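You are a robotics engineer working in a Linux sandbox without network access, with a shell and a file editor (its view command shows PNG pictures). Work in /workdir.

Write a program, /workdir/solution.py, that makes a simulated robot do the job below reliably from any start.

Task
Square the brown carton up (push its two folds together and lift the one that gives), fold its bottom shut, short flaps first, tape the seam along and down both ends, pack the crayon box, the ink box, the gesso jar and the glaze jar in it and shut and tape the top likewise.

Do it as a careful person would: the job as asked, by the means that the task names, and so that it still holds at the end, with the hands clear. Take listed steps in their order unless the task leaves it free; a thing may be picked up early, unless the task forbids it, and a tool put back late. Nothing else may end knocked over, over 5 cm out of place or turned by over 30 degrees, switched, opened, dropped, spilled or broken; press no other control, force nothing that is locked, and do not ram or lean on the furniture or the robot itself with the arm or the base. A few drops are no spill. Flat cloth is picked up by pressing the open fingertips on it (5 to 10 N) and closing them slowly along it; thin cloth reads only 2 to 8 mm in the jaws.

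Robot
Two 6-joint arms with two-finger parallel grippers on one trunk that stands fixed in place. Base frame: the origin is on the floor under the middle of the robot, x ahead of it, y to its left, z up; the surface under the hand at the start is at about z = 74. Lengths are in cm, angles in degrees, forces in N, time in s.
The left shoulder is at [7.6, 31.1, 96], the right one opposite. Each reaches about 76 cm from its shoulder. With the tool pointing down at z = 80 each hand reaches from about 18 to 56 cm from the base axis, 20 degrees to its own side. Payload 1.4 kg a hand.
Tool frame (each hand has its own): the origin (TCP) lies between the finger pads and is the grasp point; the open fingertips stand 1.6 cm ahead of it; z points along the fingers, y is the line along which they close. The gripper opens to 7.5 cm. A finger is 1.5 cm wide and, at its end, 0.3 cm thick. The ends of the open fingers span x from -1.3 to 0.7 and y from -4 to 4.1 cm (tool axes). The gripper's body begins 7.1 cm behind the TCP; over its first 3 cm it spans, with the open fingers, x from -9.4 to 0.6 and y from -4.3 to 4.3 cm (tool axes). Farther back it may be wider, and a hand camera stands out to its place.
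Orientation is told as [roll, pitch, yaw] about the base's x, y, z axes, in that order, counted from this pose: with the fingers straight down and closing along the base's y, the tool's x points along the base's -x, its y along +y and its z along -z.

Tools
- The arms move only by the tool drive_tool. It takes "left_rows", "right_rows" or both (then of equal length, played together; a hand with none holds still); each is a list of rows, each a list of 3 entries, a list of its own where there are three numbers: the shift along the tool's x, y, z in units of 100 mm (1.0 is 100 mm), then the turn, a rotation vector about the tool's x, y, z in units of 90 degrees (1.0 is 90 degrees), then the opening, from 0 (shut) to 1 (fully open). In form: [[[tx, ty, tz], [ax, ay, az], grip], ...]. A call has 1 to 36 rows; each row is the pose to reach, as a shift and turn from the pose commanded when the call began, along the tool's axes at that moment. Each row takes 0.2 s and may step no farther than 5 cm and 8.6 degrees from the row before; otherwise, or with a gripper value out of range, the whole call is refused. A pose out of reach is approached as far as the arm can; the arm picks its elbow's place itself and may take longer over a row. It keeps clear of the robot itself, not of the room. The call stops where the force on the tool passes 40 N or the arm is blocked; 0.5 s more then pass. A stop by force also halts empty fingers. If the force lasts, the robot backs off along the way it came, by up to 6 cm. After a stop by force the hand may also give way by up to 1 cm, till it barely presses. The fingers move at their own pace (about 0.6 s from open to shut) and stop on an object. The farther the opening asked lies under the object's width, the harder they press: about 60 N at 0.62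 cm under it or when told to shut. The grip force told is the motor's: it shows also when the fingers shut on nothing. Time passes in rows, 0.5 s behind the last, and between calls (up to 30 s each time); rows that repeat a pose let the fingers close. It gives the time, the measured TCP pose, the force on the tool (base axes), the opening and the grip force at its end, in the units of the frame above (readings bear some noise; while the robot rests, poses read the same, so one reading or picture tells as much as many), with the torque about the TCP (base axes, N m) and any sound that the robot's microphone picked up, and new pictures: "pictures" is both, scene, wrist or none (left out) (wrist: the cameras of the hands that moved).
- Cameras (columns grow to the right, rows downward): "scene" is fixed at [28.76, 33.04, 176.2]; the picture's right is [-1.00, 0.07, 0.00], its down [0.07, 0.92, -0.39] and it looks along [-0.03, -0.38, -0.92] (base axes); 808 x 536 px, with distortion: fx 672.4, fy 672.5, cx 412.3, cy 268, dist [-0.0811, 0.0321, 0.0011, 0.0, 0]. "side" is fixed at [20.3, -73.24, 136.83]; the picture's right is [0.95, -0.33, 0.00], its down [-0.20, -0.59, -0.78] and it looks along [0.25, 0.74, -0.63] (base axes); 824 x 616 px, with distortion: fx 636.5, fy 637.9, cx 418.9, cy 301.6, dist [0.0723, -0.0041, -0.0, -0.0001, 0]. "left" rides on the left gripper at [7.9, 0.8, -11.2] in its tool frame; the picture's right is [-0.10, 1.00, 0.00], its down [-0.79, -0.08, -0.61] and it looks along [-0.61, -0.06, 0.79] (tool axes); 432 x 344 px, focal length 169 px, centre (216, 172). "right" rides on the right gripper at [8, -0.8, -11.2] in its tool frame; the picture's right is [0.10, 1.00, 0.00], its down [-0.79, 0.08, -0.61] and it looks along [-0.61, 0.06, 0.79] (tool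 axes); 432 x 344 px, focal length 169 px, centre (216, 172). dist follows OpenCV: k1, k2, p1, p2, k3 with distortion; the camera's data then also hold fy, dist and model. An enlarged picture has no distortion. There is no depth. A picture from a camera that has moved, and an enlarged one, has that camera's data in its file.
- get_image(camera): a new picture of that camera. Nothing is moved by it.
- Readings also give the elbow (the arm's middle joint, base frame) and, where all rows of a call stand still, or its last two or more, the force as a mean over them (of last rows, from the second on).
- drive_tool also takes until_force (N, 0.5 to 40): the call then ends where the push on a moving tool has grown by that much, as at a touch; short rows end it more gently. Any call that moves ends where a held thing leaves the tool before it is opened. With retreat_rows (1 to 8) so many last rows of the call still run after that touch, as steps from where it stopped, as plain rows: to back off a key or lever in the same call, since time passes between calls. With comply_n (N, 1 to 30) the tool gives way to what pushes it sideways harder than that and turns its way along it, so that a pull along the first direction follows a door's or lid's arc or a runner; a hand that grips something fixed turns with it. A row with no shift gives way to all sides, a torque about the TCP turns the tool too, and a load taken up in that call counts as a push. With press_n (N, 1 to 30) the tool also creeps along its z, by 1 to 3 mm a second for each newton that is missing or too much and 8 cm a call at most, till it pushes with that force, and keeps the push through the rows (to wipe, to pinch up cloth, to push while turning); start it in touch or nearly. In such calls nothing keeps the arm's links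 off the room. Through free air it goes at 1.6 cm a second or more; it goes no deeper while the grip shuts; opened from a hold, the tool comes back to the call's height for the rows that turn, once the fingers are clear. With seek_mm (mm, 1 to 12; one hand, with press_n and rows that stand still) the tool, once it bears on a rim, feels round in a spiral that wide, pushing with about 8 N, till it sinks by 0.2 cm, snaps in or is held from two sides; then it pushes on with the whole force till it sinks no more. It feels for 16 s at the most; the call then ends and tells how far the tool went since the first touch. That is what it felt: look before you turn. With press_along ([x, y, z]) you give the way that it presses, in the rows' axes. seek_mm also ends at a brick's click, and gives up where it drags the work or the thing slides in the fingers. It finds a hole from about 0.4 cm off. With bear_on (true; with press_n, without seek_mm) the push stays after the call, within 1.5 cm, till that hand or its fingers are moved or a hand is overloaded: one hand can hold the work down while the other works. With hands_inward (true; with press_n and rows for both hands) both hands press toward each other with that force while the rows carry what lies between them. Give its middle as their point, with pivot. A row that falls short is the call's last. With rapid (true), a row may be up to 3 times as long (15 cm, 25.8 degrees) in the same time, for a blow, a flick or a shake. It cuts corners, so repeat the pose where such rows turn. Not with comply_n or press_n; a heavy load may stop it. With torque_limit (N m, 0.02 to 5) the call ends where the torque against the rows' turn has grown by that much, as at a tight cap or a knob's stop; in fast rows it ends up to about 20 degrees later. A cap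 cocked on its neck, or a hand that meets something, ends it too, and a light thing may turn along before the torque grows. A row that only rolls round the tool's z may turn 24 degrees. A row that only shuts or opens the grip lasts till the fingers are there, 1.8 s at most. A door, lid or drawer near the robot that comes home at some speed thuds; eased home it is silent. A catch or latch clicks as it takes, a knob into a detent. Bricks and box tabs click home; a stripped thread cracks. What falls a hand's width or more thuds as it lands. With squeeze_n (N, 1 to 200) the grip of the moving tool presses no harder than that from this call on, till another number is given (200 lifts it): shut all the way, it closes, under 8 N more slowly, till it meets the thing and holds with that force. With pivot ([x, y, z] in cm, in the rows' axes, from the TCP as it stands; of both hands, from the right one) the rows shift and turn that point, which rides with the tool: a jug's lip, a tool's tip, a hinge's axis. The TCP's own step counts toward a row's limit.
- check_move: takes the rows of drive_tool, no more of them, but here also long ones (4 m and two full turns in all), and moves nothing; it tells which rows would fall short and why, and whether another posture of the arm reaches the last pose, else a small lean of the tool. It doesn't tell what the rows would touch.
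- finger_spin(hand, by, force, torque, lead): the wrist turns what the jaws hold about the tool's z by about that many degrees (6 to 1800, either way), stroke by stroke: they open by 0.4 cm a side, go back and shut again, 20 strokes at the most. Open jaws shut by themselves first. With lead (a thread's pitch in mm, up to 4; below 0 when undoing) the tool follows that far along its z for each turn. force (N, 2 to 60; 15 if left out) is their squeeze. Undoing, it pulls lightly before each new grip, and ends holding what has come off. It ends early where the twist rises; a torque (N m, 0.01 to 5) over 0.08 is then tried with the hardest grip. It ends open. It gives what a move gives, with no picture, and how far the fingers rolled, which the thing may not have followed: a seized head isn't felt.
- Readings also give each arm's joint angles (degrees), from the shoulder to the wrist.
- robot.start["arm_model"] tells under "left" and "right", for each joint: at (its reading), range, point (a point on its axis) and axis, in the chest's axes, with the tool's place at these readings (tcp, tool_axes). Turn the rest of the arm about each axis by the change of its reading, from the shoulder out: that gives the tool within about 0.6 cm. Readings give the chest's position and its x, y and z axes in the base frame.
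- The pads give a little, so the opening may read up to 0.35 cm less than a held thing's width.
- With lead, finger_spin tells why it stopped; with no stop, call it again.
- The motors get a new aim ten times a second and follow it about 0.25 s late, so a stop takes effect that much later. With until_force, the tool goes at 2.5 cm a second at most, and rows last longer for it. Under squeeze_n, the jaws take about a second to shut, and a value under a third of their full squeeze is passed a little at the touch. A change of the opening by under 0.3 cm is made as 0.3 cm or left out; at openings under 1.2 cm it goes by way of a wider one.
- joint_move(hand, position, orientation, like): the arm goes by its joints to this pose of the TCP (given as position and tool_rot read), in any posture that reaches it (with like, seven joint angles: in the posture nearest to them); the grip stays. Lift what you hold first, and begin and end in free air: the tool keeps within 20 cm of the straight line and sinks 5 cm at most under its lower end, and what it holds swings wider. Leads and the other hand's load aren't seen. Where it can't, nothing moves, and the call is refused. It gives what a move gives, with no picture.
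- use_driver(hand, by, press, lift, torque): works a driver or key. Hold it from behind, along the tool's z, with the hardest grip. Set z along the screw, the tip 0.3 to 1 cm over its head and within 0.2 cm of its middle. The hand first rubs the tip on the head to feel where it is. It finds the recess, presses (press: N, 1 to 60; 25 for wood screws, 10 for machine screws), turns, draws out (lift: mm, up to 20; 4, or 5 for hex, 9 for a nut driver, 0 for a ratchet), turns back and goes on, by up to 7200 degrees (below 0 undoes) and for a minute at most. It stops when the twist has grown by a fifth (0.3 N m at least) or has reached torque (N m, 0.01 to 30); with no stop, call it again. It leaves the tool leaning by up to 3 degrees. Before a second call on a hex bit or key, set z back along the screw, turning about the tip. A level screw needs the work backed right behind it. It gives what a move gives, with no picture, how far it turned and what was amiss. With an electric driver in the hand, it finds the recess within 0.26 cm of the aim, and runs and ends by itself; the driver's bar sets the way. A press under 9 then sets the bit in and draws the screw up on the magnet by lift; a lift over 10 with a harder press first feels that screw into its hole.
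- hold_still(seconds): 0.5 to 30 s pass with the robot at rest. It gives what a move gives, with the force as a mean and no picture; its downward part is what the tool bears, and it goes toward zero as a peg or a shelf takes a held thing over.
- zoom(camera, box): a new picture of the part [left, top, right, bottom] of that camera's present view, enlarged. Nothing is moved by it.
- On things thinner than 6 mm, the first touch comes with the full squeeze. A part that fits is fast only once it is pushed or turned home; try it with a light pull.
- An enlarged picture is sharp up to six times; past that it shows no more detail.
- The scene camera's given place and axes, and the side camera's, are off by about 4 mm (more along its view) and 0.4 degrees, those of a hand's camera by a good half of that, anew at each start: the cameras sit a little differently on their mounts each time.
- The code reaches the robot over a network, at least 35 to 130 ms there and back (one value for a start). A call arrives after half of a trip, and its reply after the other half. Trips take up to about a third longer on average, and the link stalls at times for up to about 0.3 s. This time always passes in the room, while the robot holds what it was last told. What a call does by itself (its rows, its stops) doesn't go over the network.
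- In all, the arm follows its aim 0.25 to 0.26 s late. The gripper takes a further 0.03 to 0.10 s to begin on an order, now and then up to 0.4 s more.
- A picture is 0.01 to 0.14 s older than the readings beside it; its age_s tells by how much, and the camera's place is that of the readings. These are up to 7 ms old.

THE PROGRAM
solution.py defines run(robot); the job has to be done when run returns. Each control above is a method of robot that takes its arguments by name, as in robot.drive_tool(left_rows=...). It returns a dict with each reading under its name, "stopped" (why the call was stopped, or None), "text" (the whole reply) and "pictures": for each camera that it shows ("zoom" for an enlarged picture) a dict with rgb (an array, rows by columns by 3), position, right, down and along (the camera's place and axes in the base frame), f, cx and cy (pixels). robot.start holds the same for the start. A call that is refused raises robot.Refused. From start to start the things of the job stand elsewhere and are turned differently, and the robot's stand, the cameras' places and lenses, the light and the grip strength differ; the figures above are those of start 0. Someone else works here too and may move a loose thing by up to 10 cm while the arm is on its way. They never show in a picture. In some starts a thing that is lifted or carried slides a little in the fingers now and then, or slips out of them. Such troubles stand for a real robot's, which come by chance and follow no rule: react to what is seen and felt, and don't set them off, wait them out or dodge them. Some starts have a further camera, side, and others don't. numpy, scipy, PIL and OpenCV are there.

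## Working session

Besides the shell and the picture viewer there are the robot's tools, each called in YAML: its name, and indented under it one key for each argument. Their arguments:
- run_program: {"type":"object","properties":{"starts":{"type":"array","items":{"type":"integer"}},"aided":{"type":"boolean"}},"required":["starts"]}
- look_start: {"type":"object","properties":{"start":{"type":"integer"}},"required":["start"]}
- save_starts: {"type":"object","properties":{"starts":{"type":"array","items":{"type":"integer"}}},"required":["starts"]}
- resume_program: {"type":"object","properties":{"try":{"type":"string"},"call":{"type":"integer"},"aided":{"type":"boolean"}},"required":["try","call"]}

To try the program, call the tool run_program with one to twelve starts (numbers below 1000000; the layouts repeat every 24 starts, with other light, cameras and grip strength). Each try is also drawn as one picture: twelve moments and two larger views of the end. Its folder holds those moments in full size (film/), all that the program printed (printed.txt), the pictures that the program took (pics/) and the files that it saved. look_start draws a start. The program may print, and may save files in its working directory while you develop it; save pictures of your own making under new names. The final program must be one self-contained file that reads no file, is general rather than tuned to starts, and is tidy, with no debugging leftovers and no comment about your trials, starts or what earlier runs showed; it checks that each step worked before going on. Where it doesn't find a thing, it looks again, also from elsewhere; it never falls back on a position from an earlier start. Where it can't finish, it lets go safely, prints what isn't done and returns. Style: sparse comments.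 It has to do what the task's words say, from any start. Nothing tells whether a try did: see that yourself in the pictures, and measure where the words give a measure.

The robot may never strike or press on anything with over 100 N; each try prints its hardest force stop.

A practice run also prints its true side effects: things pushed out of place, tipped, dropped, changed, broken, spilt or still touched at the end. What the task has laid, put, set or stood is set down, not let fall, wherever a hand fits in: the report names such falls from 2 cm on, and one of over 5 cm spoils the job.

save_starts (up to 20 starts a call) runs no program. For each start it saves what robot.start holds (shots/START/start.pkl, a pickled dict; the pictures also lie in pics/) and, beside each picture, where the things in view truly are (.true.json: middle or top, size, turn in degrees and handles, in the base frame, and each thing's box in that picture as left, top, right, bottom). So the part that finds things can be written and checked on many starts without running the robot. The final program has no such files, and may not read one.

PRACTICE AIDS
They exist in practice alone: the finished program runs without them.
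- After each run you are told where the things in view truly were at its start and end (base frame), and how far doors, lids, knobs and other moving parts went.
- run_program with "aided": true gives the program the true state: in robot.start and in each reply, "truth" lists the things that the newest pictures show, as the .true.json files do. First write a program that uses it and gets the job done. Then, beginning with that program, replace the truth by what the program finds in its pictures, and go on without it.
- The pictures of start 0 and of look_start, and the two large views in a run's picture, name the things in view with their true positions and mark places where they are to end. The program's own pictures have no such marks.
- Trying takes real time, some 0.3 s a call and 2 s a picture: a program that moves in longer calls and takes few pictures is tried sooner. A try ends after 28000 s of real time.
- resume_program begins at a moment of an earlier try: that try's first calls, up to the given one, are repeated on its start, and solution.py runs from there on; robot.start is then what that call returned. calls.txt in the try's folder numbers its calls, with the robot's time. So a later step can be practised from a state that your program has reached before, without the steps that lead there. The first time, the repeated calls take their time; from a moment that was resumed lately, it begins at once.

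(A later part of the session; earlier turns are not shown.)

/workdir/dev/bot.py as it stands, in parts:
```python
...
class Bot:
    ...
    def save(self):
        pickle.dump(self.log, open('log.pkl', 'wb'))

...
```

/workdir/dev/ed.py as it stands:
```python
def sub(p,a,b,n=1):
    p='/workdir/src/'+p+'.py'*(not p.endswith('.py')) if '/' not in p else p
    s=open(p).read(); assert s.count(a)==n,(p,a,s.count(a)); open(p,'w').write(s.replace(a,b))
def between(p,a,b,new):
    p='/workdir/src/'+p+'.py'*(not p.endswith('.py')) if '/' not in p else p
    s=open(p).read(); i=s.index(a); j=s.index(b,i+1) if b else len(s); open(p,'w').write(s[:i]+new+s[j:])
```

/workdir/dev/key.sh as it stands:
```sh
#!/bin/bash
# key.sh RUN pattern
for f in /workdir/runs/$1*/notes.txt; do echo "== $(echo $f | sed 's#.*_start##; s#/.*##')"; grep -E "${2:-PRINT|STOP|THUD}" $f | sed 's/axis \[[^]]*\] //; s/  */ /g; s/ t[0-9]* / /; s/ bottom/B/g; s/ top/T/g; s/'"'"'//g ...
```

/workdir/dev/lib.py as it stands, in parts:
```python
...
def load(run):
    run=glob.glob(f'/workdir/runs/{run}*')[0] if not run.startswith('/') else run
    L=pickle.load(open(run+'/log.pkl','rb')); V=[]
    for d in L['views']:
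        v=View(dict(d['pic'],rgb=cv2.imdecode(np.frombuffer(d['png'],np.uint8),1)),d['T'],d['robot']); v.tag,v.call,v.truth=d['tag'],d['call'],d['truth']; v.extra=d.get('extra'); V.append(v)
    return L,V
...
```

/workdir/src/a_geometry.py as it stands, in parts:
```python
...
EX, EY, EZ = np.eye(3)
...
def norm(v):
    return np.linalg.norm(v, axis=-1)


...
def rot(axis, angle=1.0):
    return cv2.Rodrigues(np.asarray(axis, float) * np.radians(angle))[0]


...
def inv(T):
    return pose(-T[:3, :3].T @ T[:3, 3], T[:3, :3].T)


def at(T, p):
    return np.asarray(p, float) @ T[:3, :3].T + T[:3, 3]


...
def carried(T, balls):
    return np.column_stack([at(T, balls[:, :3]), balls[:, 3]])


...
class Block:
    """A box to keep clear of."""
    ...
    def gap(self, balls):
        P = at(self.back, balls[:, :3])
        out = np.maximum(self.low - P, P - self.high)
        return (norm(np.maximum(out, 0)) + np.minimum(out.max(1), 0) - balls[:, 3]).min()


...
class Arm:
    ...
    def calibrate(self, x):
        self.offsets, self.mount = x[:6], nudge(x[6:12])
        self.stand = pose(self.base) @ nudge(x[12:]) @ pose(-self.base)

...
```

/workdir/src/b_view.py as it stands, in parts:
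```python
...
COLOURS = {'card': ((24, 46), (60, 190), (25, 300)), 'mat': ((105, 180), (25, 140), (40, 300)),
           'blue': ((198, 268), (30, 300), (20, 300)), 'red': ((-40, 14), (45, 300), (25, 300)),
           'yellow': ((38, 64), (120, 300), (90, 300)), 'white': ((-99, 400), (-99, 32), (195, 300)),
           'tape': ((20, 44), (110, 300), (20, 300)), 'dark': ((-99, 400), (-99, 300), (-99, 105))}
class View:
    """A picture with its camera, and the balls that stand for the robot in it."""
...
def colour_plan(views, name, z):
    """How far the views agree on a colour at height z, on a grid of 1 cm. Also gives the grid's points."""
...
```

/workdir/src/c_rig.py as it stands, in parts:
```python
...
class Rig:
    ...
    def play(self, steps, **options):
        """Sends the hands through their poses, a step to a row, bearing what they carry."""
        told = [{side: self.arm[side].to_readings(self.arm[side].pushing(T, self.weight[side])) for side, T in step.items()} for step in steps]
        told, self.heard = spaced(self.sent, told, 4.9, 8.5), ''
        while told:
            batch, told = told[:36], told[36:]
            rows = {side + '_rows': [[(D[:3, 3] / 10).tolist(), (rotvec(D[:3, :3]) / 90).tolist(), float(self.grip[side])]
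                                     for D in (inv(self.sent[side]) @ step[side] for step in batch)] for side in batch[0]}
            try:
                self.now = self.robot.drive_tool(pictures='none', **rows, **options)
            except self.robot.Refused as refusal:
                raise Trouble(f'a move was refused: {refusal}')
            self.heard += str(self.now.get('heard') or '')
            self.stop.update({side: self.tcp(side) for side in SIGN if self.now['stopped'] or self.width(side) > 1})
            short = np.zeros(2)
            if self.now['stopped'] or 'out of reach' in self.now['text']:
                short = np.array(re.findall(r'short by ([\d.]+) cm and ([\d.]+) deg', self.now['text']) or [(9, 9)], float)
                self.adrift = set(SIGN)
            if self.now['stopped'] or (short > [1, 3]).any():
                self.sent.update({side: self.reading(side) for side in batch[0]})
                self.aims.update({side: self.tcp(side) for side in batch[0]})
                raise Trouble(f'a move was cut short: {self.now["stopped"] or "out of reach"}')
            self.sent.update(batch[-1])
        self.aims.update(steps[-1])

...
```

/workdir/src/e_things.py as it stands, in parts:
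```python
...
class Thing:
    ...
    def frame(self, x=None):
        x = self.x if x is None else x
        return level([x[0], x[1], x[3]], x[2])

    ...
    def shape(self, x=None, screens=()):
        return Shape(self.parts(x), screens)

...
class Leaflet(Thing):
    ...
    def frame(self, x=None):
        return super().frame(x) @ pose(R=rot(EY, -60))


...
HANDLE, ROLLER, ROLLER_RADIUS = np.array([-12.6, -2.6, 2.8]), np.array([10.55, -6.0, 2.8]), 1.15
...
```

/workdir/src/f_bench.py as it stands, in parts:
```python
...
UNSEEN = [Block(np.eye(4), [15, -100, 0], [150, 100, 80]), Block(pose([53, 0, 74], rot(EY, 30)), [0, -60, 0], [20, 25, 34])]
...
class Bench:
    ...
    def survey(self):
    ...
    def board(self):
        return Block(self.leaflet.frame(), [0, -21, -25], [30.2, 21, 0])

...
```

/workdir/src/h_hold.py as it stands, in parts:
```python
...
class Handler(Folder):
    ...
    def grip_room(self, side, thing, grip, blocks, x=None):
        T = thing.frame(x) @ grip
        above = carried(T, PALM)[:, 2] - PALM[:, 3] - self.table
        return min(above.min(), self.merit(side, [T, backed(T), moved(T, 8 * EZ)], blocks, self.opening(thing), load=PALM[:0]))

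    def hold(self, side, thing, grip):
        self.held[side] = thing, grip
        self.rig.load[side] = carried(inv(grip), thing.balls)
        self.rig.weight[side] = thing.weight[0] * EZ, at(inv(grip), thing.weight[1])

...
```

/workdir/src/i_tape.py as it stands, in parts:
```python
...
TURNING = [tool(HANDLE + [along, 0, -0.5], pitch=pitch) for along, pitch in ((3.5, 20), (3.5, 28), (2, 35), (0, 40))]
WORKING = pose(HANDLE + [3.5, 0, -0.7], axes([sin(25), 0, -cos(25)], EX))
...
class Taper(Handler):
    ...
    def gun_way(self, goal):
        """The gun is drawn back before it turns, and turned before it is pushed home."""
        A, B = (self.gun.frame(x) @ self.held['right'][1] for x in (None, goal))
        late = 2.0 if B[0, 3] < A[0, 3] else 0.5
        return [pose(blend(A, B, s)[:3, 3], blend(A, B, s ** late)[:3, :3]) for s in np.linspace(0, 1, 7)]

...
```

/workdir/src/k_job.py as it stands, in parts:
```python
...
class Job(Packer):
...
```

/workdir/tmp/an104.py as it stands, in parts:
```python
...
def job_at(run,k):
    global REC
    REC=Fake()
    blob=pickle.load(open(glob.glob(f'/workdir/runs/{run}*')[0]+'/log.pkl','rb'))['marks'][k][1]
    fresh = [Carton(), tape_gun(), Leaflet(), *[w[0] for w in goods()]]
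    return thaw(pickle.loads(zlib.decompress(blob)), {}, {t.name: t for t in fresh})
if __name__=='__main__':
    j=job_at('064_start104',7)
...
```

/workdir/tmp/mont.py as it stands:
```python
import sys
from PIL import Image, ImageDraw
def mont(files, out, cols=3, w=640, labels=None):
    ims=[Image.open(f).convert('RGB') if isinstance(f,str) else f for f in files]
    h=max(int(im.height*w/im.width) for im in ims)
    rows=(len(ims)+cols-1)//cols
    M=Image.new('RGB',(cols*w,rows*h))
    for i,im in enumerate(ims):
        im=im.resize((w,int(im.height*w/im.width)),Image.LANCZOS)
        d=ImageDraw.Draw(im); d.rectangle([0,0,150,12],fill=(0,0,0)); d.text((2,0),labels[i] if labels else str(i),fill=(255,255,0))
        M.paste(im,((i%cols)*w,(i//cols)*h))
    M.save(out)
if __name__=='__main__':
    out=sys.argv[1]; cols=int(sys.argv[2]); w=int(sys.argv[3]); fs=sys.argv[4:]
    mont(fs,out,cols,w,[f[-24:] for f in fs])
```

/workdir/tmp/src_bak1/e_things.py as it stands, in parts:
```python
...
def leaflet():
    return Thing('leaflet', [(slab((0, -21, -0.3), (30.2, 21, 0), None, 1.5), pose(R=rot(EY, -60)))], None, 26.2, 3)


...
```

```bash
cd /workdir; cat > tmp/an110.py <<'E'
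exec(open('/workdir/tmp/an104.py').read().split("if __name__")[0])
j=job_at('069_start110',6); self=j; gun=j.gun
print(j.carton.x[:3],j.mat,j.leaflet.x,j.gun.x)
LAY=pickle.load(open('/workdir/tmp/layouts.pkl','rb')); print(LAY[14]['x']['tape gun'],LAY[14]['x']['leaflet'],LAY[14]['front'])
gun.x=np.array([68.9,-43.55,-3.2,74.05]); j.gun_home=gun.x.copy()
room = lambda grip: min(self.grip_room('right', gun, grip, [self.board()], x) for x in (gun.x, self.gun_home))
print([round(room(g),1) for g in TURNING])
for turning in TURNING:
    j.hold('right',gun,turning)
    beyond_mat = Block(np.eye(4), [0, -150, 0], [150, self.right - 6, self.table + 2])
    others = [self.board(), beyond_mat, Block(self.carton.frame(), [-9, -12, -20], [9, 12, 20])] + [thing.shape() for thing in self.loose]
    pivot = at(gun.frame(self.gun_home), turning[:3, 3])
    def dock(dx, dy, yaw):
        return np.array([*(pivot + [dx, dy, 0] - rot(EZ, yaw) @ turning[:3, 3])[:2], yaw, self.table])
    def rooms(x):
        swept = np.vstack([carried(T @ inv(turning), gun.balls) for T in self.gun_way(x)[2:]])
        return np.array([*(self.grip_room('right', gun, grip, others, x) for grip in (turning, WORKING)), at(gun.frame(x), HANDLE)[0] - self.front - 2, *(block.gap(swept) - 0.5 for block in others[:3])])
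    R=[(rooms(dock(dx,dy,yaw)),dx,dy,yaw) for dx in (-4, -7, -2, -10, 0, -13, -16) for dy in (0, 2, -1.5, 4) for yaw in (36, 30, 42, 24, 50)]
    for r in sorted(R,key=lambda r:-r[0].min())[:4]: print(r)
    print()
E
python3 tmp/an110.py; grep -h "table" runs/069*/notes.txt | cut -c1-120
```

```text
[ 46.05 -15.5   44.55] [[ 38. -48.]
 [ 69.  -7.]] [ 68.5  -14.8   -0.3   74.05] [ 68.9  -43.45  -3.2   74.05]
[ 68.6  -43.    -3.6   73.55] [ 68.25 -14.17   0.15  73.55] 37.0
[-4.6, 6.5, 4.9, 3.6]
(array([1.05, 0.55, 3.84, 2.31, 1.07, 2.87]), -13, 0, 36)
(array([2.81, 0.55, 0.84, 2.85, 1.07, 1.67]), -16, 0, 36)
(array([1.16, 0.55, 4.07, 1.66, 0.42, 2.07]), -13, 0, 42)
(array([3.21, 0.55, 1.07, 2.8 , 0.42, 0.88]), -16, 0, 42)

(array([1.14, 0.55, 3.84, 2.31, 1.07, 2.87]), -13, 0, 36)
(array([3.24, 0.55, 0.84, 2.85, 1.07, 1.67]), -16, 0, 36)
(array([1.38, 0.55, 4.07, 1.66, 0.42, 2.07]), -13, 0, 42)
(array([3.6 , 0.55, 1.07, 2.8 , 0.42, 0.88]), -16, 0, 42)

(array([2.45, 0.55, 3.69, 1.04, 1.48, 1.  ]), -13, 0, 42)
(array([2.13, 0.55, 3.55, 2.63, 0.56, 3.29]), -13, -1.5, 36)
(array([2.86, 0.58, 0.55, 2.77, 2.02, 0.66]), -16, 0, 36)
(array([2.85, 0.55, 0.55, 3.15, 0.56, 2.1 ]), -16, -1.5, 36)

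(array([1.63, 0.56, 3.17, 2.3 , 1.81, 1.95]), -13, -1.5, 36)
(array([1.63, 0.55, 3.17, 1.32, 1.43, 0.7 ]), -13, -1.5, 42)
(array([1.63, 0.56, 0.17, 3.03, 1.81, 0.77]), -16, -1.5, 36)
(array([1.63, 0.01, 3.17, 1.38, 3.29, 0.53]), -13, 0, 36)

#50 t83 table 73.65 front 38.00 leaflet [ 68.8  -11.4   -0.3   73.65] ('cart', [51.2, -12.1, 3.3]) ('tape', [67.4, -40.2
#50 t83 table 73.80 front 33.00 leaflet [ 63.45 -11.65   0.    73.8 ] ('cart', [43.9, -15.1, -4.5]) ('tape', [55.0, -41.
#50 t79 table 73.75 front 34.00 leaflet [ 65.05 -11.7   -0.3   73.75] ('cart', [49.3, -11.6, -0.5]) ('tape', [55.1, -40.
#50 t77 table 74.05 front 38.00 leaflet [ 68.5  -14.8   -0.3   74.05] ('cart', [46.0, -10.8, 1.2]) ('tape', [68.9, -43.4
#50 t81 table 73.90 front 33.00 leaflet [ 63.55 -16.65   0.3   73.9 ] ('cart', [48.0, -16.6, 0.2]) ('tape', [54.0, -44.8
#50 t80 table 73.90 front 38.00 leaflet [ 68.95 -11.1    0.45  73.9 ] ('cart', [49.0, -12.7, 17.0]) ('tape', [58.4, -41.
#50 t80 table 74.20 front 33.00 leaflet [ 64.1  -26.55   0.3   74.2 ] ('cart', [44.6, -26.5, 21.4]) ('tape', [57.6, -55.
#50 t78 table 73.55 front 38.00 leaflet [ 68.9  -21.25   0.6   73.55] ('cart', [50.4, -24.6, 9.3]) ('tape', [67.4, -51.6
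#50 t78 table 74.05 front 33.00 leaflet [ 63.5  -12.3    0.    74.05] ('cart', [48.6, -12.5, 6.3]) ('tape', [56.4, -42.8
#50 t78 table 73.65 front 22.00 leaflet [ 53.4  -16.45  -0.15  73.65] ('cart', [34.0, -16.8, -10.6]) ('tape', [49.6, -45
#50 t78 table 73.75 front 38.00 leaflet [ 69.   -26.65   0.15  73.75] ('cart', [53.4, -26.6, 0.2]) ('tape', [59.4, -54.8
#50 t78 table 73.65 front 38.00 leaflet [ 68.65 -17.3   -0.15  73.65] ('cart', [45.7, -19.8, 10.4]) ('tape', [59.4, -46.
```

```bash
cd /workdir; head -30 runs/069_start110/notes.txt | cut -c1-330; ls runs/069_start110/pics | head -40
```

```text
#0 t0 == 0 find the things
#50 t77   poor fit crayon box [  42.45  -54.15 -182.5    74.  ] 0.28
#50 t77   poor fit crayon box [ 39.65 -67.35  90.    74.  ] 0.27
#50 t77   poor fit ink box [ 55.2 -44.8  -2.5  74. ] 0.17
#50 t77   poor fit ink box [  54.65  -44.85 -165.5    74.  ] 0.13
#50 t77   poor fit gesso jar [93.25 -4.5   0.   74.  ] 0.11
#50 t77   poor fit gesso jar [ 77.05 -62.7    0.    74.  ] 0.17
#50 t77   poor fit gesso jar [ 80.65 -62.5    0.    74.  ] 0.03
#50 t77   poor fit glaze jar [95.8 25.   0.  74. ] -0.14
#50 t77   poor fit glaze jar [75.6  46.55  0.   74.  ] -0.09
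#50 t77   poor fit glaze jar [ 40.45 -80.45   0.    74.  ] 0.04
#50 t77   poor fit ink box [ 54.8 -42.9 -14.   76.1] 0.17
#50 t77   poor fit gesso jar [ 86.65 -67.65   0.    72.9 ] 0.21
#50 t77   poor fit glaze jar [ 40.45 -80.3    0.    74.05] 0.04
#50 t77 table 74.05 front 38.00 leaflet [ 68.5  -14.8   -0.3   74.05] ('cart', [46.0, -10.8, 1.2]) ('tape', [68.9, -43.4, -3.2]) ('cray', [53.5, 18.4, -181.5]) ('ink ', [52.0, -40.0, 0.0]) ('gess', [85.0, -65.0, 0.0]) ('glaz', [40.0, -79.0, 0.0])
#50 t77 == 1 square the carton up
#55 t103   see carton [ 46.1  -10.75   1.5   74.05  -1.2    0.     0.     0.     0.  ] q 0.41 3 true [ 46.65 -10.45  74.65] axis [-1.   -0.02  0.  ] age 0 corner 2.00 yaw -89.00 tilt 0 {}
#57 t112    . touch {'left': -0.08, 'right': -0.39} [-0.7, -0.1, 3.5] [-1.5, -0.5, 5.1]
#58 t113    . touch {'left': -0.08, 'right': -0.36} [-0.1, -0.8, 1.4] [-1.0, -2.5, 10.5]
#61 t115    . settled [0.02 0.51 0.42] [  0.03 -38.59   1.27] {'left': array([-0.02, -0.05, -0.14]), 'right': array([-0.01, -0.  , -0.04])}
#62 t117    . touching [ 0.07 -0.39  0.33] [  0.07 -37.7    1.01]
#63 t124    . slack -0.49
#74 t158   poor fit carton [45.7  -8.75  2.1  74.05 57.2   0.    0.    0.    0.  ] 0.13
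#74 t158   poor fit carton [ 46.9  -19.4    2.55  74.05  21.4    0.     0.     0.     0.  ] 0.13
#74 t158   poor fit carton [ 50.55 -19.85  -0.6   74.05   2.     0.     0.     0.     0.  ] 0.15
#74 t158   see carton [ 45.8  -11.9    0.3   74.05  92.2    0.     0.     0.     0.  ] q 0.54 3 true [ 46.35 -11.65  82.4 ] axis [-1.  0.  0.] age 0 corner 92.00 yaw -90.00 tilt 0 {}
#74 t158 == 2 turn its bottom up
#79 t191   see carton [ 45.75 -11.85  -0.3   74.05  92.6    0.     0.     0.     0.  ] q 0.54 3 true [ 46.35 -11.65  82.4 ] axis [-1.  0.  0.] age 0 corner 92.00 yaw -90.00 tilt 0 {}
#79 t191    . stances [ 46.  -11.5   0. ] ((62, -5), 40, 0) ((62, 5), 40, 0)
#89 t215   poor fit carton [ 50.45 -11.85   0.6   74.05  91.2    0.     0.     0.     0.  ] 0.10
000_left.json
000_left.png
000_right.json
000_right.png
000_scene.json
000_scene.png
000_side.json
000_side.png
005_left.json
005_left.png
008_left.json
008_left.png
010_left.json
010_left.png
012_left.json
012_left.png
015_left.json
015_left.png
017_left.json
017_left.png
020_left.json
020_left.png
022_left.json
022_left.png
025_left.json
025_left.png
027_left.json
027_left.png
029_left.json
029_left.png
033_right.json
033_right.png
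036_right.json
036_right.png
038_right.json
038_right.png
040_right.json
040_right.png
043_right.json
043_right.png
```

```bash
cd /workdir; python3 - <<'E'
exec(open('/workdir/dev/lib.py').read())
ims=[Image.open(f) for f in sorted(glob.glob('/workdir/runs/069_start110/pics/0[0-5]*.png')) if any(k in f for k in ('008_left','015_left','025_left','036_right','043_right','scene'))][:6]
print([f[-16:] for f in sorted(glob.glob('/workdir/runs/069_start110/pics/0[45]*.png'))])
ims=[im.convert('RGB').resize((480,360)) for im in ims]
W=Image.new('RGB',(1440,720))
for i,im in enumerate(ims): W.paste(im,(480*(i%3),360*(i//3)))
W.save('/workdir/tmp/ov.png')
E
```

```text
['cs/040_right.png', 'cs/043_right.png', 'cs/045_right.png', 'cs/047_right.png', 'cs/050_right.png', 'cs/053_right.png', 'cs/055_right.png', 'cs/058_right.png']
```

View /workdir/tmp/ov.png

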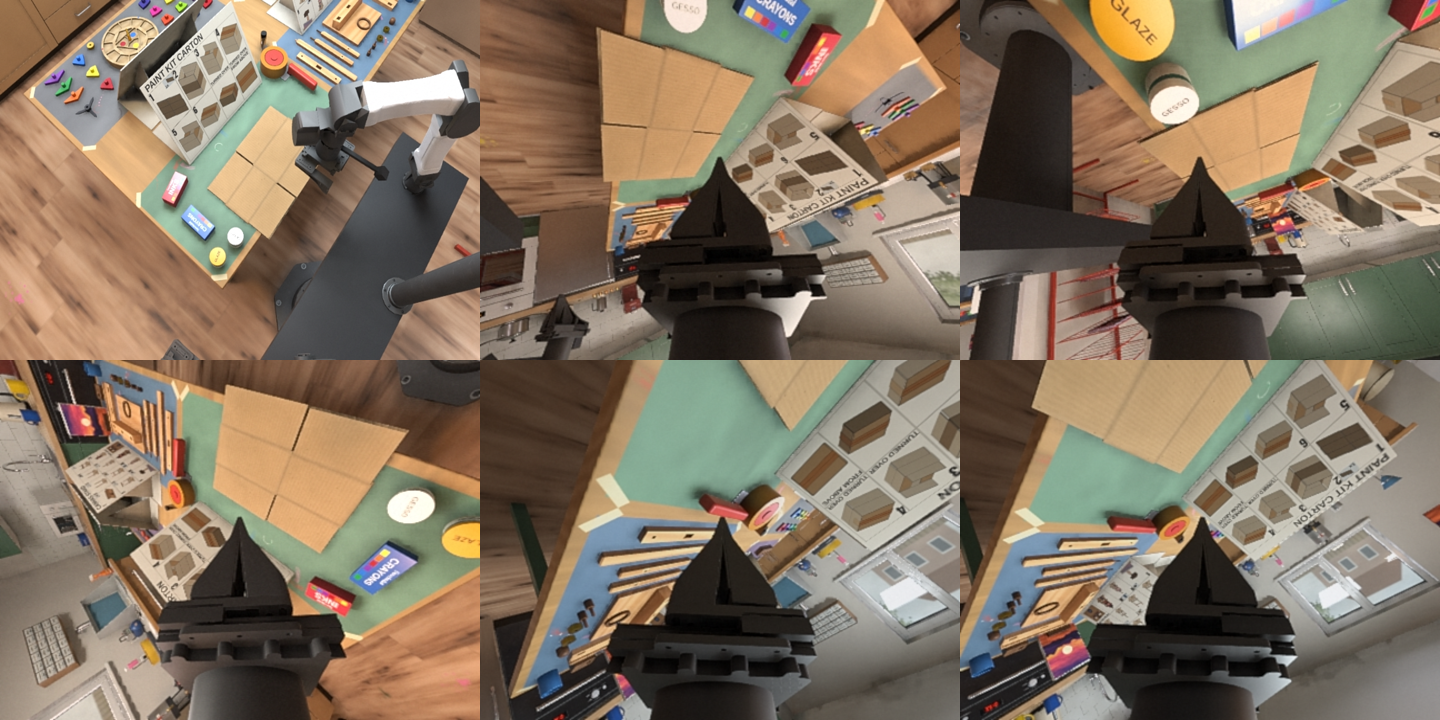

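```bash
cd /workdir; cat > tmp/cast.py <<'E'
exec(open('/workdir/dev/lib.py').read())
rows=[]; seen=set()
for run in sorted(glob.glob('/workdir/runs/0[4-9]*'),reverse=True):
    st=run.split('start')[-1]
    if st in seen: continue
    out=[]
    for cam in ('scene','left','right'):
        fs=sorted(glob.glob(f'{run}/pics/0[0-5]*_{cam}.png'))[:11]
        if cam!='scene' and len(fs)<8: break
        P=np.vstack([cv2.GaussianBlur(np.array(Image.open(f).convert('RGB')),(0,0),1.0)[:(170 if cam!='scene' else 600):2,::2].reshape(-1,3) for f in fs])
        hsv=cv2.cvtColor(P[None],cv2.COLOR_RGB2HSV)[0].astype(float); h=2*hsv[:,0]
        ok=(h>70)&(h<195)&(hsv[:,1]>20)&(hsv[:,2]>40)
        out.append((np.percentile(h[ok],[10,50,90]),np.median(hsv[ok,1]),np.median(hsv[ok,2]),np.median(P[ok],0)))
    else:
        seen.add(st); rows.append((st,out))
pickle.dump(rows,open('/workdir/tmp/cast.pkl','wb'))
for c,cam in enumerate(('scene','left','right')):
    H=np.array([r[1][c][0] for r in rows]); S=np.array([r[1][c][1] for r in rows]); V=np.array([r[1][c][2] for r in rows])
    o=np.argsort(H[:,1])
    print(cam,len(rows),'hue med',np.percentile(H[:,1],[0,5,50,95,100]),'p10 min',H[:,0].min(),'p90 max',H[:,2].max(),'sat',np.percentile(S,[0,50,100]),'val',np.percentile(V,[0,50,100]))
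    print('  low',[(rows[i][0],H[i].tolist()) for i in o[:4]],'high',[(rows[i][0],H[i].tolist()) for i in o[-2:]])
    G=np.log(np.array([r[1][c][3] for r in rows])); print('  log r/g',np.percentile(G[:,0]-G[:,1],[0,5,50,95,100]),'b/g',np.percentile(G[:,2]-G[:,1],[0,5,50,95,100]))
E
python3 tmp/cast.py
```

```text
Traceback (most recent call last):
  File "/workdir/tmp/cast.py", line 10, in <module>
    P=np.vstack([cv2.GaussianBlur(np.array(Image.open(f).convert('RGB')),(0,0),1.0)[:(170 if cam!='scene' else 600):2,::2].reshape(-1,3) for f in fs])
ValueError: need at least one array to concatenate
```

```bash
cd /workdir; sed -i "s/if cam!='scene' and len(fs)<8: break/if len(fs)<(8 if cam!='scene' else 1): break/" tmp/cast.py; python3 tmp/cast.py; du -sh runs; df -h /workdir | tail -1
```

```text
scene 78 hue med [112. 120. 134. 158. 164.] p10 min 76.0 p90 max 188.0 sat [30. 49. 65.] val [135. 156. 211.]
  low [('115', [98.0, 112.0, 128.0]), ('64', [94.0, 112.0, 118.0]), ('34', [96.0, 112.0, 126.0]), ('71', [96.0, 120.0, 134.0])] high [('106', [140.0, 160.0, 166.0]), ('57', [106.0, 164.0, 188.0])]
  log r/g [-0.28 -0.26 -0.21 -0.17 -0.15] b/g [-0.21 -0.19 -0.16 -0.1  -0.09]
left 78 hue med [ 98.  109.7 134.  154.6 172. ] p10 min 86.0 p90 max 192.0 sat [43. 50. 76.] val [123. 154. 190.]
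  low [('110', [86.0, 98.0, 106.0]), ('114', [90.0, 106.0, 112.0]), ('45', [90.0, 108.0, 120.0]), ('16', [88.0, 108.0, 118.0])] high [('70', [154.0, 168.0, 188.0]), ('96', [156.0, 172.0, 192.0])]
  log r/g [-0.34 -0.27 -0.21 -0.15 -0.13] b/g [-0.22 -0.2  -0.16 -0.1  -0.05]
right 78 hue med [110. 124. 142. 154. 174.] p10 min 78.0 p90 max 192.0 sat [45. 55. 84.] val [116.  161.5 204. ]
  low [('45', [96.0, 110.0, 126.0]), ('16', [108.0, 122.0, 126.0]), ('60', [106.0, 124.0, 132.0]), ('93', [104.0, 124.0, 134.0])] high [('37', [148.0, 164.0, 170.0]), ('53', [154.0, 174.0, 192.0])]
  log r/g [-0.35 -0.27 -0.24 -0.19 -0.16] b/g [-0.21 -0.2  -0.15 -0.11 -0.05]
5.8G	runs
/dev/vda        252G  7.3G   74G   9% /
```

```bash
cd /workdir; ls runs/069_start110/pics | sed -n '48,62p' | tr '\n' ' '; cat runs/069_start110/pics/005_left.json; echo; cat runs/069_start110/pics/06[0-9]_zoom*.json | head -c 600; echo; ls runs | sed 's/_start.*//' | uniq -c | tail -32 | tr '\n' ' '; ls dev; python3 - <<'E'
import pickle
L=pickle.load(open('/workdir/runs/069_start110/log.pkl','rb'))['log']
print([(r['call'],r['name'][:3]) for r in L[:52]]); print(L[3].keys())
E
```

```text
053_right.png 055_right.json 055_right.png 058_right.json 058_right.png 060_scene.json 060_scene.png 061_zoom.json 061_zoom.png 065_zoom.json 065_zoom.png 066_zoom.json 066_zoom.png 067_zoom.json 067_zoom.png {"position": [26.98, 17.18, 100.3], "right": [0.2494, 0.9406, 0.2304], "down": [0.4247, -0.32, 0.8469], "along": [0.8703, -0.1133, -0.4793], "f": 169.3, "cx": 216.0, "cy": 172.0, "age_s": 0.018}
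{"position": [22.58, 34.26, 177.67], "right": [-0.7817, -0.6236, 0.0], "down": [-0.5687, 0.7129, -0.4102], "along": [0.2558, -0.3207, -0.912], "f": 836.6, "cx": 360.9, "cy": 331.5, "age_s": 0.044}{"position": [22.58, 34.26, 177.67], "right": [-0.7817, -0.6236, 0.0], "down": [-0.5687, 0.7129, -0.4102], "along": [0.2558, -0.3207, -0.912], "f": 1041.9, "cx": 321.7, "cy": 306.7, "age_s": 0.019}{"position": [34.25, 13.93, 89.83], "right": [0.1187, 0.9105, -0.396], "down": [0.4334, 0.3113, 0.8457], "along": [0.8934, -0.272, -0.3577], "f": 191.5, "cx": 244.3, "cy": 194.5, "age_s": 0.046}{"position": 
      1 038       1 039       1 040       1 041       3 042      12 043       3 044       1 045       1 046       4 047       1 048       1 049       3 050       1 051       1 052       1 053       1 054       2 055      12 056      12 057       1 058       1 059       1 060       1 061       1 062      12 063      12 064       1 065       1 066       1 067       1 068      12 069 body.py
bot.py
cam.py
dry.py
dryall.sh
e1.py
e10.py
e11.py
e12.py
e13.py
e2.py
e3.py
e4.py
e5.py
e6.py
e7.py
e8.py
e9.py
ed.py
extra.py
h_step.py
harvest.py
key.sh
kin.py
last.py
lg.py
lib.py
mk.py
mk2.py
nt.sh
off.py
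ov.py
tail.py
x1.py
[(0, 'sta'), (1, 'dri'), (2, 'dri'), (3, 'dri'), (4, 'get'), (5, 'dri'), (6, 'get'), (7, 'dri'), (8, 'get'), (9, 'dri'), (10, 'get'), (11, 'dri'), (12, 'get'), (13, 'dri'), (14, 'get'), (15, 'dri'), (16, 'get'), (17, 'dri'), (18, 'get'), (19, 'dri'), (20, 'get'), (21, 'dri'), (22, 'get'), (23, 'dri'), (24, 'get'), (25, 'dri'), (26, 'dri'), (27, 'get'), (28, 'dri'), (29, 'get'), (30, 'dri'), (31, 'get'), (32, 'dri'), (33, 'get'), (34, 'dri'), (35, 'get'), (36, 'dri'), (37, 'get'), (38, 'dri'), (39, 'get'), (40, 'dri'), (41, 'get'), (42, 'dri'), (43, 'get'), (44, 'dri'), (45, 'get'), (46, 'dri'), (47, 'get'), (48, 'dri'), (49, 'get'), (50, 'zoo'), (51, 'dri')]
dict_keys(['stopped', 'text', 'time', 'left_position', 'left_tool_rot', 'left_contact_force', 'left_torque', 'left_grip_width', 'left_grasp_force', 'left_joint angles', 'left_elbow', 'right_position', 'right_tool_rot', 'right_contact_force', 'right_torque', 'right_grip_width', 'right_grasp_force', 'right_joint angles', 'right_elbow', "left joints allow a turn about the tool's z of", 'chest position', 'chest axes', 'call', 'name'])
```

```bash
cd /workdir; cat > dev/replay.py <<'E'
"""Replays the survey of saved runs. replay.py cache | replay.py test [starts]"""
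exec(open('/workdir/dev/lib.py').read())
LAY=pickle.load(open('/workdir/tmp/layouts.pkl','rb'))
def pic(f):
    d=json.load(open(f[:-4]+'.json')); d['rgb']=np.array(Image.open(f).convert('RGB')); return d
class Replay:
    class Refused(Exception): pass
    def __init__(self,run):
        self.log=pickle.load(open(run+'/log.pkl','rb'))['log']; self.i=0
        self.files=[f for f in sorted(glob.glob(run+'/pics/*.png')) if '/000_' not in f]
        self.start=dict(self.log[0],pictures={c:pic(f'{run}/pics/000_{c}.png') for c in ('scene','left','right')})
    def drive_tool(self,**k):
        if self.log[self.i+1]['name']=='drive_tool': self.i+=1
        return self.log[self.i]
    def shot(self,name):
        while self.log[self.i+1]['name']=='drive_tool': self.i+=1
        self.i+=1; f=self.files.pop(0); assert name in f,(name,f)
        return {'pictures':{name:pic(f)}}
    def get_image(self,camera): return self.shot(camera)
    def zoom(self,camera,box): return self.shot('zoom')
def runs():
    out={}
    for run in sorted(glob.glob('/workdir/runs/0[4-9]*')+glob.glob('/workdir/runs/[1-9]*')):
        if os.path.exists(run+'/log.pkl') and len(glob.glob(run+'/pics/0[0-5]*_left.png'))>=12: out[int(run.split('start')[-1])]=run
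    return out
def cached(st): return f'/workdir/tmp/survey/{st}.pkl'
def views_of(st):
    D=pickle.load(open(cached(st),'rb'))
    V=[View(pic(f),T,r) for f,T,r in D]
    for v,(f,_,_) in zip(V,D): v.file=f
    return V
if __name__=='__main__' and sys.argv[1]=='cache':
    os.makedirs('/workdir/tmp/survey',exist_ok=True)
    for st,run in list(runs().items())[int(sys.argv[2])::2]:
        if os.path.exists(cached(st)): continue
        try:
            r=Replay(run); files=list(r.files); j=Job(r); j.rig.route=lambda s,a,b,bl:[a,b]
            V=calibrate(j.rig,UNSEEN); pickle.dump([(f,v.T,v.robot) for f,v in zip(files,V)],open(cached(st),'wb'))
        except Exception as e: print(st,run,repr(e)[:100])
E
export OMP_NUM_THREADS=1 OPENBLAS_NUM_THREADS=1; nproc; time (python3 dev/replay.py cache 0 & python3 dev/replay.py cache 1; wait); ls tmp/survey | wc -l
```

```text
1
16 /workdir/runs/042_start16 TypeError('list indices must be integers or slices, not str')
8 /workdir/runs/042_start8 TypeError('list indices must be integers or slices, not str')
4 /workdir/runs/042_start4 TypeError('list indices must be integers or slices, not str')
75
real	2m37.220s
user	4m46.135s
sys	0m17.667s
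```

```bash
cd /workdir; cat > tmp/mat_eval.py <<'E'
import sys; sys.argv=['x','none']
exec(open('/workdir/dev/replay.py').read())
variants={'old':((105,180),(25,140),(40,300)),'wide':((70,196),(15,140),(30,300)),'mid':((80,192),(20,140),(35,300))}
R={k:[] for k in variants}; sts=sorted(int(os.path.basename(f)[:-4]) for f in glob.glob('/workdir/tmp/survey/*'))
keep={}
for st in sts:
    V=views_of(st); L=LAY[st%24]; ly=L['x']['leaflet'][1]; lx=L['x']['leaflet'][0]
    for k,c in variants.items():
        COLOURS['mat']=c
        for v in V: v.cache.pop('mat',None)
        votes,grid=colour_plan(V,'mat',74.0); m=ndimage.binary_opening(votes>0.6); cells=grid[m]; keep[st,k]=votes
        R[k].append([*(cells.min(0)-[lx-31,ly-36]),*(cells.max(0)-[lx+5,ly+37.5]),len(cells)])
pickle.dump(keep,open('/workdir/tmp/mat_votes.pkl','wb'))
for k in R:
    A=np.array(R[k]); print(k,'\n',np.percentile(A,[0,10,50,90,100],axis=0)); print([(st,a.round().tolist()) for st,a in zip(sts,A) if abs(a[:4]-np.median(A,0)[:4]).max()>3.5])
E
time python3 tmp/mat_eval.py
```

```text
old 
 [[  -0.85   -1.49   -4.25  -30.33  580.  ]
 [  -0.36   -0.45   -0.95   -0.8   698.6 ]
 [   0.2     0.45    0.15    0.01  871.  ]
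 [   0.55    1.48    0.75    0.69 1047.2 ]
 [   0.9     3.39    1.75    2.67 1119.  ]]
[(45, [-0.0, 1.0, -1.0, -6.0, 612.0]), (64, [0.0, 1.0, -1.0, -5.0, 849.0]), (76, [-0.0, 1.0, -4.0, 0.0, 882.0]), (100, [-0.0, 1.0, -4.0, 0.0, 879.0]), (110, [1.0, 2.0, -4.0, -30.0, 580.0]), (114, [-0.0, 3.0, -1.0, -5.0, 639.0])]
wide 
 [[  -0.85   -1.49   -1.05   -0.41  790.  ]
 [  -0.48   -0.71   -0.1    -0.13  883.6 ]
 [   0.05   -0.2     0.45    0.17 1013.  ]
 [   0.53    0.67    1.33    0.95 1161.8 ]
 [   0.75    2.17    1.75    3.67 1268.  ]]
[]
mid 
 [[  -0.85   -1.49   -1.05   -0.41  757.  ]
 [  -0.4    -0.64   -0.3    -0.14  832.4 ]
 [   0.05    0.23    0.3     0.13  971.  ]
 [   0.53    1.08    0.9     0.8  1125.  ]
 [   0.75    3.17    1.75    2.67 1206.  ]]
[]
real	1m25.938s
user	1m59.761s
sys	0m1.161s
```

```bash
cd /workdir; python3 - <<'E'
import sys; sys.path.insert(0,'/workdir/dev')
from ed import sub, between
sub('b_view',"'mat': ((105, 180), (25, 140), (40, 300))","'mat': ((72, 195), (17, 140), (30, 300))")
sub('f_bench','''                thing.x[:4] = *grid.reshape(-1, 2)[votes.argmax()], 0, self.table
''','''                thing.x = np.r_[grid.reshape(-1, 2)[votes.argmax()], 0, self.table, thing.x[4:]]
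''')
E
cat > tmp/disc_eval.py <<'E'
import sys; A=sys.argv[1:]; sys.argv=['x','none']
exec(open('/workdir/dev/replay.py').read())
START=pickle.load(open('/workdir/shots/0/start.pkl','rb'))
class Fake:
    class Refused(Exception): pass
    start=START
sts=sorted(int(os.path.basename(f)[:-4]) for f in glob.glob('/workdir/tmp/survey/*'))[int(A[0])::int(A[1])]
gain=float(A[2]) if len(A)>2 else 0
rng=np.random.default_rng(int(A[0]))
fit0=Bench.fit
for st in sts:
    V=views_of(st); L=LAY[st%24]
    if gain:
        G={c:np.exp(rng.choice([-1,1],3)*gain*rng.uniform(0.5,1,3)) for c in ('left','right','scene')}; G['zoom']=G['scene']
        for v in V: v.rgb=np.clip(v.rgb*G[v.file[:-4].split('_')[-1]],0,255).astype(np.uint8)
    globals()['calibrate']=lambda *a:V
    j=Job(Fake()); looks=[]; j.look_round=lambda *a:looks.append(1) or []; j.see=lambda *a:looks.append('leaf')
    Q={}
    def fit(self,thing,*a):
        x,q=fit0(self,thing,*a); Q.setdefault(thing.name,[]).append(q); return x,q
    Bench.fit=fit
    try: j.survey()
    except Trouble as e: print(st,'TROUBLE',e); continue
    err={t.name:norm(t.x[:2]-L['x'][t.name][:2]) for t in [j.carton,j.gun,j.leaflet]+j.loose}
    print(st,' '.join('%s %.2f%s'%(n[:3],max(q),'(%d,%.2f)'%(len(q),sorted(q)[-2]) if len(q)>1 else '') for n,q in Q.items()),*looks,*['BAD %s %.1f'%(n,e) for n,e in err.items() if e>2.2],flush=True)
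E
export OMP_NUM_THREADS=1 OPENBLAS_NUM_THREADS=1; time (python3 tmp/disc_eval.py 0 2 > tmp/d0.txt & python3 tmp/disc_eval.py 1 2 > tmp/d1.txt; wait); cat tmp/d0.txt tmp/d1.txt | grep -E "BAD|TROUBLE|leaf|\(" | cut -c1-140; cat tmp/d0.txt tmp/d1.txt | sed 's/([^)]*)//g' | awk '{for(i=3;i<=13;i+=2){if(!(i in m)||$i<m[i])m[i]=$i}} END{for(i=3;i<=13;i+=2)printf "%s ",m[i]; print NR}'
```

```text
44 car 0.45(4,0.45) tap 0.66 cra 0.58 ink 0.59 ges 0.51 gla 0.52
52 car 0.44(4,0.42) tap 0.52 cra 0.53 ink 0.45(4,0.45) ges 0.54 gla 0.61
68 car 0.43(4,0.43) tap 0.66 cra 0.58 ink 0.52 ges 0.61 gla 0.56
76 car 0.53 tap 0.51 cra 0.62 ink 0.39(4,0.37) ges 0.53 gla 0.59
82 car 0.46(4,0.43) tap 0.50 cra 0.46 ink 0.45(4,0.45) ges 0.50 gla 0.59
113 car 0.56 tap 0.64 cra 0.66 ink 0.48 ges 0.63(3,0.22) gla 0.57
35 car 0.42(4,0.42) tap 0.56 cra 0.52 ink 0.49 ges 0.60 gla 0.56 BAD carton 6.0
59 car 0.53 tap 0.57 cra 0.66 ink 0.54 ges 0.61 gla 0.58 BAD carton 5.6
75 car 0.45(4,0.45) tap 0.63 cra 0.60 ink 0.68 ges 0.60 gla 0.62
0.42 0.50 0.46 0.39 0.50 0.49 75
real	8m39.866s
user	15m46.971s
sys	0m36.345s
```

```bash
cd /workdir; grep -E "^(11|35|59|83|107) " tmp/d0.txt tmp/d1.txt; python3 - <<'E'
import pickle; LAY=pickle.load(open('/workdir/tmp/layouts.pkl','rb')); print(LAY[11]['x']['carton'])
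E
for r in runs/*start35 runs/*start59; do grep -E "table|see carton" $r/notes.txt | head -2 | cut -c1-200; done
```

```text
tmp/d1.txt:35 car 0.42(4,0.42) tap 0.56 cra 0.52 ink 0.49 ges 0.60 gla 0.56 BAD carton 6.0
tmp/d1.txt:59 car 0.53 tap 0.57 cra 0.66 ink 0.54 ges 0.61 gla 0.58 BAD carton 5.6
[ 39.  -21.    0.   73.5  -1.2   0.    0.    0.    0. ]
#50 t77 table 73.75 front 33.00 leaflet [ 64.05 -21.65   0.    73.75] ('cart', [44.1, -23.2, 19.9]) ('tape', [62.0, -50.8, -5.6]) ('cray', [48.4, 6.5, -94.0]) ('ink ', [59.0, 10.8, 156.5]) ('gess', [3
#55 t106   see carton [ 44.55 -22.9   20.4   73.75  -1.2    0.     0.     0.     0.  ] q 0.39 3 true [ 44.7  -23.15  74.65] axis [-0.94 -0.34  0.  ] age 0 corner 2.00 yaw -70.00 tilt 0 {}grep: runs/043_start35/notes.txt: No such file or directory
```

```bash
cd /workdir; python3 - <<'E'
import pickle,numpy as np; LAY=pickle.load(open('/workdir/tmp/layouts.pkl','rb')); LAY[11]['x']['carton'][:3]=44.3,-23.1,20.2; pickle.dump(LAY,open('/workdir/tmp/layouts.pkl','wb'))
E
export OMP_NUM_THREADS=1 OPENBLAS_NUM_THREADS=1; time (python3 tmp/disc_eval.py 0 4 0.05 > tmp/d0.txt & python3 tmp/disc_eval.py 1 4 0.05 > tmp/d1.txt; wait); cat tmp/d0.txt tmp/d1.txt | grep -E "BAD|TROUBLE|leaf|\(" | cut -c1-140; W=170 dev/key.sh 069_start128 '.' | sed -n '/^#19[0-9]/,/^#225/p' | cut -c1-150;  W=170 dev/key.sh 069_start115 '.' | sed -n '/^#30[0-9]/,/^#325/p' | cut -c1-150; W=150 dev/key.sh 069_start115 'gauge|^#4[78]'
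```

```text
52 car 0.46(2,0.42) tap 0.52 cra 0.53 ink 0.45 ges 0.55 gla 0.62
76 car 0.60 tap 0.51 cra 0.62 ink 0.39(4,0.39) ges 0.53 gla 0.59
113 car 0.55 tap 0.65 cra 0.67 ink 0.48 ges 0.63(3,0.22) gla 0.52
53 TROUBLE the crayon box is not to be seen
#190 . hold [-0.14 5.18 0.03]
#192 . set [-13.27 -7.01] 
#193 . rolled [-12.86 -0.78] rip, rip
#195 . set [-9.98 1.11] rip
#196 . rolled [-3.74 1.12] rip, rip
#199 . hold [6.49 8.76 0.09]
#201 . rolled [9.8 1.48] rip, rip, rip, riprip, rip, rip
#203 . set [12.29 -1.99] rip
#204 . rolled [12.24 -6.61] rip
#210 . cut 10 snap
#211 !a pose is out of reach of the left arm.
#225 see carton [ 46.15 -22.45 44.1 73.75 89.8 90. 90. 90. 90. ] q 0.37 3 true [ 46.65 -22.45 87.1 ] age 0 corner 89.70 yaw -45.00 tilt 90 {frontB: 90
#302 . inside crayon box 0.85 0.57
#302 == 11 pack the ink box
#304 see ink box [ 59.8 -0.75 -169.5 74.2 ] q 0.63 2 true [60.3 -0.8 75.8] -171.00 0
#308 see ink box [ 53.25 -3.35 -173.5 74.2 ] q 0.59 2 true [51.1 -4.3 75.8] -173.00 0
#311 see ink box [ 50.8 -4.55 -172.5 74.2 ] q 0.72 2 true [51.1 -4.3 75.8] -173.00 0
#311 !the ink box is out of reach.
#313 see ink box [ 50.8 -4.55 -172.5 74.2 ] q 0.70 2 true [51.1 -4.3 75.8] -173.00 0
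#317 see ink box [ 50.65 -4.4 -172.5 74.2 ] q 0.71 2 true [51.1 -4.3 75.8] -173.00 0
#333 see ink box [ 50.15 -3.45 -172.5 74.2 ] q 0.70 2 true [50.4 -3.3 75.8] -173.00 0
#341 poor fit carton [ 41.05 -23.15 9.7 74.2 90.2 0. 0. 0. 0. ] 0.00
#344 see carton [ 41.05 -23. 9.4 74.2 91.2 0. 0. 0. 0. ] q 0.37 2 true [ 41.4 -23.15 79.2 ] age 0 corner 89.70 yaw -81.00 tilt 90 {leftB: 89, frontB: 
#345 . down (17.3, 0, 1.5) [-0.13 0.06 -0.09] 0.15 4.44
#346 . down (15.8, 0) [-0.15 0. -0.17] 0.22 4.44
#347 . down (11.8, 0.2) [-0.12 0.07 -0.14] 0.18 4.44
#348 . down (8, 0.4) [-0.17 0.1 -0.17] 0.24 4.44
#349 . down (4.5, 1) [-0.15 0.08 -0.18] 0.24 4.44
#350 . down (2, 1) [-0.09 0.06 -0.16] 0.18 4.44
#351 . down (0.2, 1) [-0.17 0.05 -0.17] 0.24 4.44
#357 . inside ink box 0.78 0.85
#357 == 12 pack the gesso jar
#358 see gesso jar [40.65 -0.6 0. 74.2 ] q 0.89 1 true [41.1 -0.5 76. ] -92.00 0
#362 see gesso jar [40.7 -0.6 0. 74.2] q 0.81 2 true [41.1 -0.5 76. ] -92.00 0
#370 see carton [ 41.05 -23.1 9.4 74.2 90.6 0. 0. 0. 0. ] q 0.44 2 true [ 41.35 -23.15 79.2 ] age 0 corner 89.70 yaw -81.00 tilt 90 {leftB: 89, frontB
#371 . down (17.3, 0, 1.5) [ 0.03 0.03 -0.15] 0.14 4.87
#372 . down (15.8, 0) [-0. 0.04 -0.22] 0.21 4.87
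#373 . down (11.8, 0.2) [-0.02 0. -0.14] 0.14 4.87
#374 . down (8, 0.4) [ 0.02 -0.01 -0.17] 0.15 4.87
#375 . down (4.5, 1) [ 0. 0.2 -0.26] 0.28 4.87
#376 . down (2, 1) [-0.05 0.13 -0.22] 0.24 4.87
#377 . down (0.2, 1) [-0.02 0.09 -0.18] 0.19 4.87
#383 . inside gesso jar 0.87 0.36
#383 == 13 pack the glaze jar
#385 see glaze jar [53.65 6.35 0. 74.2 ] q 0.91 2 true [54.1 6.4 76. ] -4.00 0
#389 see glaze jar [53.65 6.35 0. 74.2 ] q 0.80 2 true [54.1 6.4 76. ] -4.00 0
#397 poor fit carton [ 41.05 -23.2 9.4 74.2 90.2 0. 0. 0. 0. ] 0.00
#400 see carton [ 41.05 -23.05 9.1 74.2 90.2 0. 0. 0. 0. ] q 0.38 2 true [ 41.35 -23.15 79.2 ] age 0 corner 89.70 yaw -81.00 tilt 90 {leftB: 89, front
#401 . down (17.3, 0, 1.5) [-0.08 -0.06 -0.19] 0.20 4.87
#402 . down (15.8, 0) [ 0.02 -0.05 -0.13] 0.10 4.87
#403 . down (11.8, 0.2) [-0.04 -0.03 -0.26] 0.23 4.87
#404 . down (8, 0.4) [-0.01 -0.07 -0.23] 0.19 4.87
#405 . down (4.5, 1) [-0.1 -0.04 -0.22] 0.24 4.87
#406 . down (2, 1) [-0.04 -0.06 -0.15] 0.15 4.87
#407 . down (0.2, 1) [-0.03 -0.18 -0.05] 0.07 4.87
#413 . inside glaze jar 0.88 -0.46
#413 == 14 fold the shortT flaps
#418 see carton [ 40.7 -23.3 8.65 74.2 90.2 0. 0. 0. 0. ] q 0.43 3 true [ 41. -23.3 79.2] age 0 corner 89.70 yaw -82.00 tilt 90 {leftB: 89, frontB: 90
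#418 . stances (22, 17, -0.5) (22, 17, -0.5)
#426 see carton [ 40.7 -23.3 8.8 74.2 88.6 0. 70. 0. 70. ] q 0.41 3 true [ 41. -23.3 79.2] age 0 corner 89.70 yaw -82.00 tilt 90 {leftB: 89, frontB: 9
#426 == 15 fold the nearT flap
#431 see carton [ 40.7 -23.5 8.35 74.2 89.4 0. 70. 0. 70. ] q 0.40 3 true [ 41. -23.3 79.2] age 2 corner 89.70 yaw -82.00 tilt 90 {leftB: 89, frontB: 
#431 . tilt 10 None
#447 see carton [ 41.2 -23.2 8.05 74.2 90.2 2. 70. 42. 70. ] q 0.36 3 true [ 41.55 -23.3 79.2 ] age 0 corner 89.70 yaw -82.00 tilt 90 {leftB: 89, fron
#447 == 16 fold the farT flap
#451 see carton [ 41.2 -23.2 6.85 74.2 89. 2. 70. 42. 70. ] q 0.35 3 true [ 41.55 -23.3 79.2 ] age 0 corner 89.70 yaw -82.00 tilt 90 {leftB: 89, front
#451 . tilt 28 [ 41. -16. 45.]
#464 see carton [ 41.3 -16.05 45. 74.2 89.8 42. 70. 42. 70. ] q 0.43 3 true [ 41.65 -16.05 79.2 ] age 0 corner 89.70 yaw -45.00 tilt 90 {leftB: 89, fr
#464 == 17 tape theT
#468 see tape gun [ 51.44 -52.02 31.2 74.2 ] q 0.68 2 handle [ 42.01 -60.77] true [ 41.8 -61. 76.9] 31.00 0
#477 see carton [ 41.3 -16.05 45. 74.2 90. 42. 70. 42. 70. ] q 0.46 2 true [ 41.65 -16.05 79.2 ] age 0 corner 89.70 yaw -45.00 tilt 90 {leftB: 89, fro
#480 . gauge [ 1.65 0.1 0. 0.3 -0.15 -0.15 -0.2 ] [0.63 0.17 0.87] 3
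#480 !the tape gun does not sit well in the hand.
#491 see carton [ 41.25 -16.05 45. 74.2 89.8 42. 70. 42. 70. ] q 0.46 3 true [ 41.65 -16.05 79.2 ] age 0 corner 89.70 yaw -45.00 tilt 90 {leftB: 89, f
#495 see tape gun [ 52.79 -51.07 31.2 74.2 ] q 0.67 2 handle [ 43.36 -59.82] true [ 43.2 -60.1 76.9] 31.00 0
#505 see carton [ 41.3 -16.05 45.15 74.2 90. 42. 70. 42. 70. ] q 0.45 2 true [ 41.65 -16.05 79.2 ] age 0 corner 89.70 yaw -45.00 tilt 90 {leftB: 89, f
#508 . gauge [ 0.2 0.1 -0.1 0.3 0.15 -0.3 0.4 ] [0.62 0.18 0.87] 3
#511 . hold [-0.04 5.69 -0.41]
#513 . set [-12.86 -4.93] rip
#514 . rolled [-12.87 -0.77] rip
#516 . set [-9.7 1.03] rip
#517 . rolled [-3.5 1.04] rip, rip
#520 . hold [ 6.69 9.24 -0.26]
#522 . rolled [10.11 1.15] rip, rip, rip, riprip, rip, rip
#524 . set [12.65 -2.02] rip
#525 . rolled [12.59 -4.81] rip
#530 . cut 8 snap
#545 see carton [ 41.2 -16.1 44.85 74.2 90. 90. 90. 90. 90. ] q 0.39 3 true [ 41.65 -16.05 79.2 ] age 0 corner 89.70 yaw -45.00 tilt 90 {leftB: 89, fr
#547 poor fit carton [ 41.3 -16.6 45.75 74.2 89.2 90. 90. 90. 90. ] 0.00
#547 . tape [0.79 0.77 0.75 0.74 0.73 0.75 0.78 0.68 0.65 0.66 0.65]
#547 == 18 put the tape gun back
#551 see tape gun [ 52.74 -51.22 31.2 74.2 ] q 0.69 2 handle [ 43.31 -59.97] true [ 43.1 -60.2 76.9] 31.00 0
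#561 see tape gun [ 57.35 -55.1 0. 74.2 ] q 0.69 2 handle [ 44.75 -57.7 ] true [ 44.5 -57.6 76.9] -1.00 0
== 115
#189 . gauge [ 0.2 0. 0. 0. -0.6 -0.6 -0.6] [0.61 0.2 0.86] 3
#477 see carton [ 41.3 -16.05 45. 74.2 90. 42. 70. 42. 70. ] q 0.46 2 true [ 41.65 -16.05 79.2 ] age 0 corner 89.70 yaw -45.00 tilt 90 {leftB: 89, fro
#480 . gauge [ 1.65 0.1 0. 0.3 -0.15 -0.15 -0.2 ] [0.63 0.17 0.87] 3
#480 !the tape gun does not sit well in the hand.
#508 . gauge [ 0.2 0.1 -0.1 0.3 0.15 -0.3 0.4 ] [0.62 0.18 0.87] 3
real	3m55.003s
user	7m15.904s
sys	0m17.537s
```

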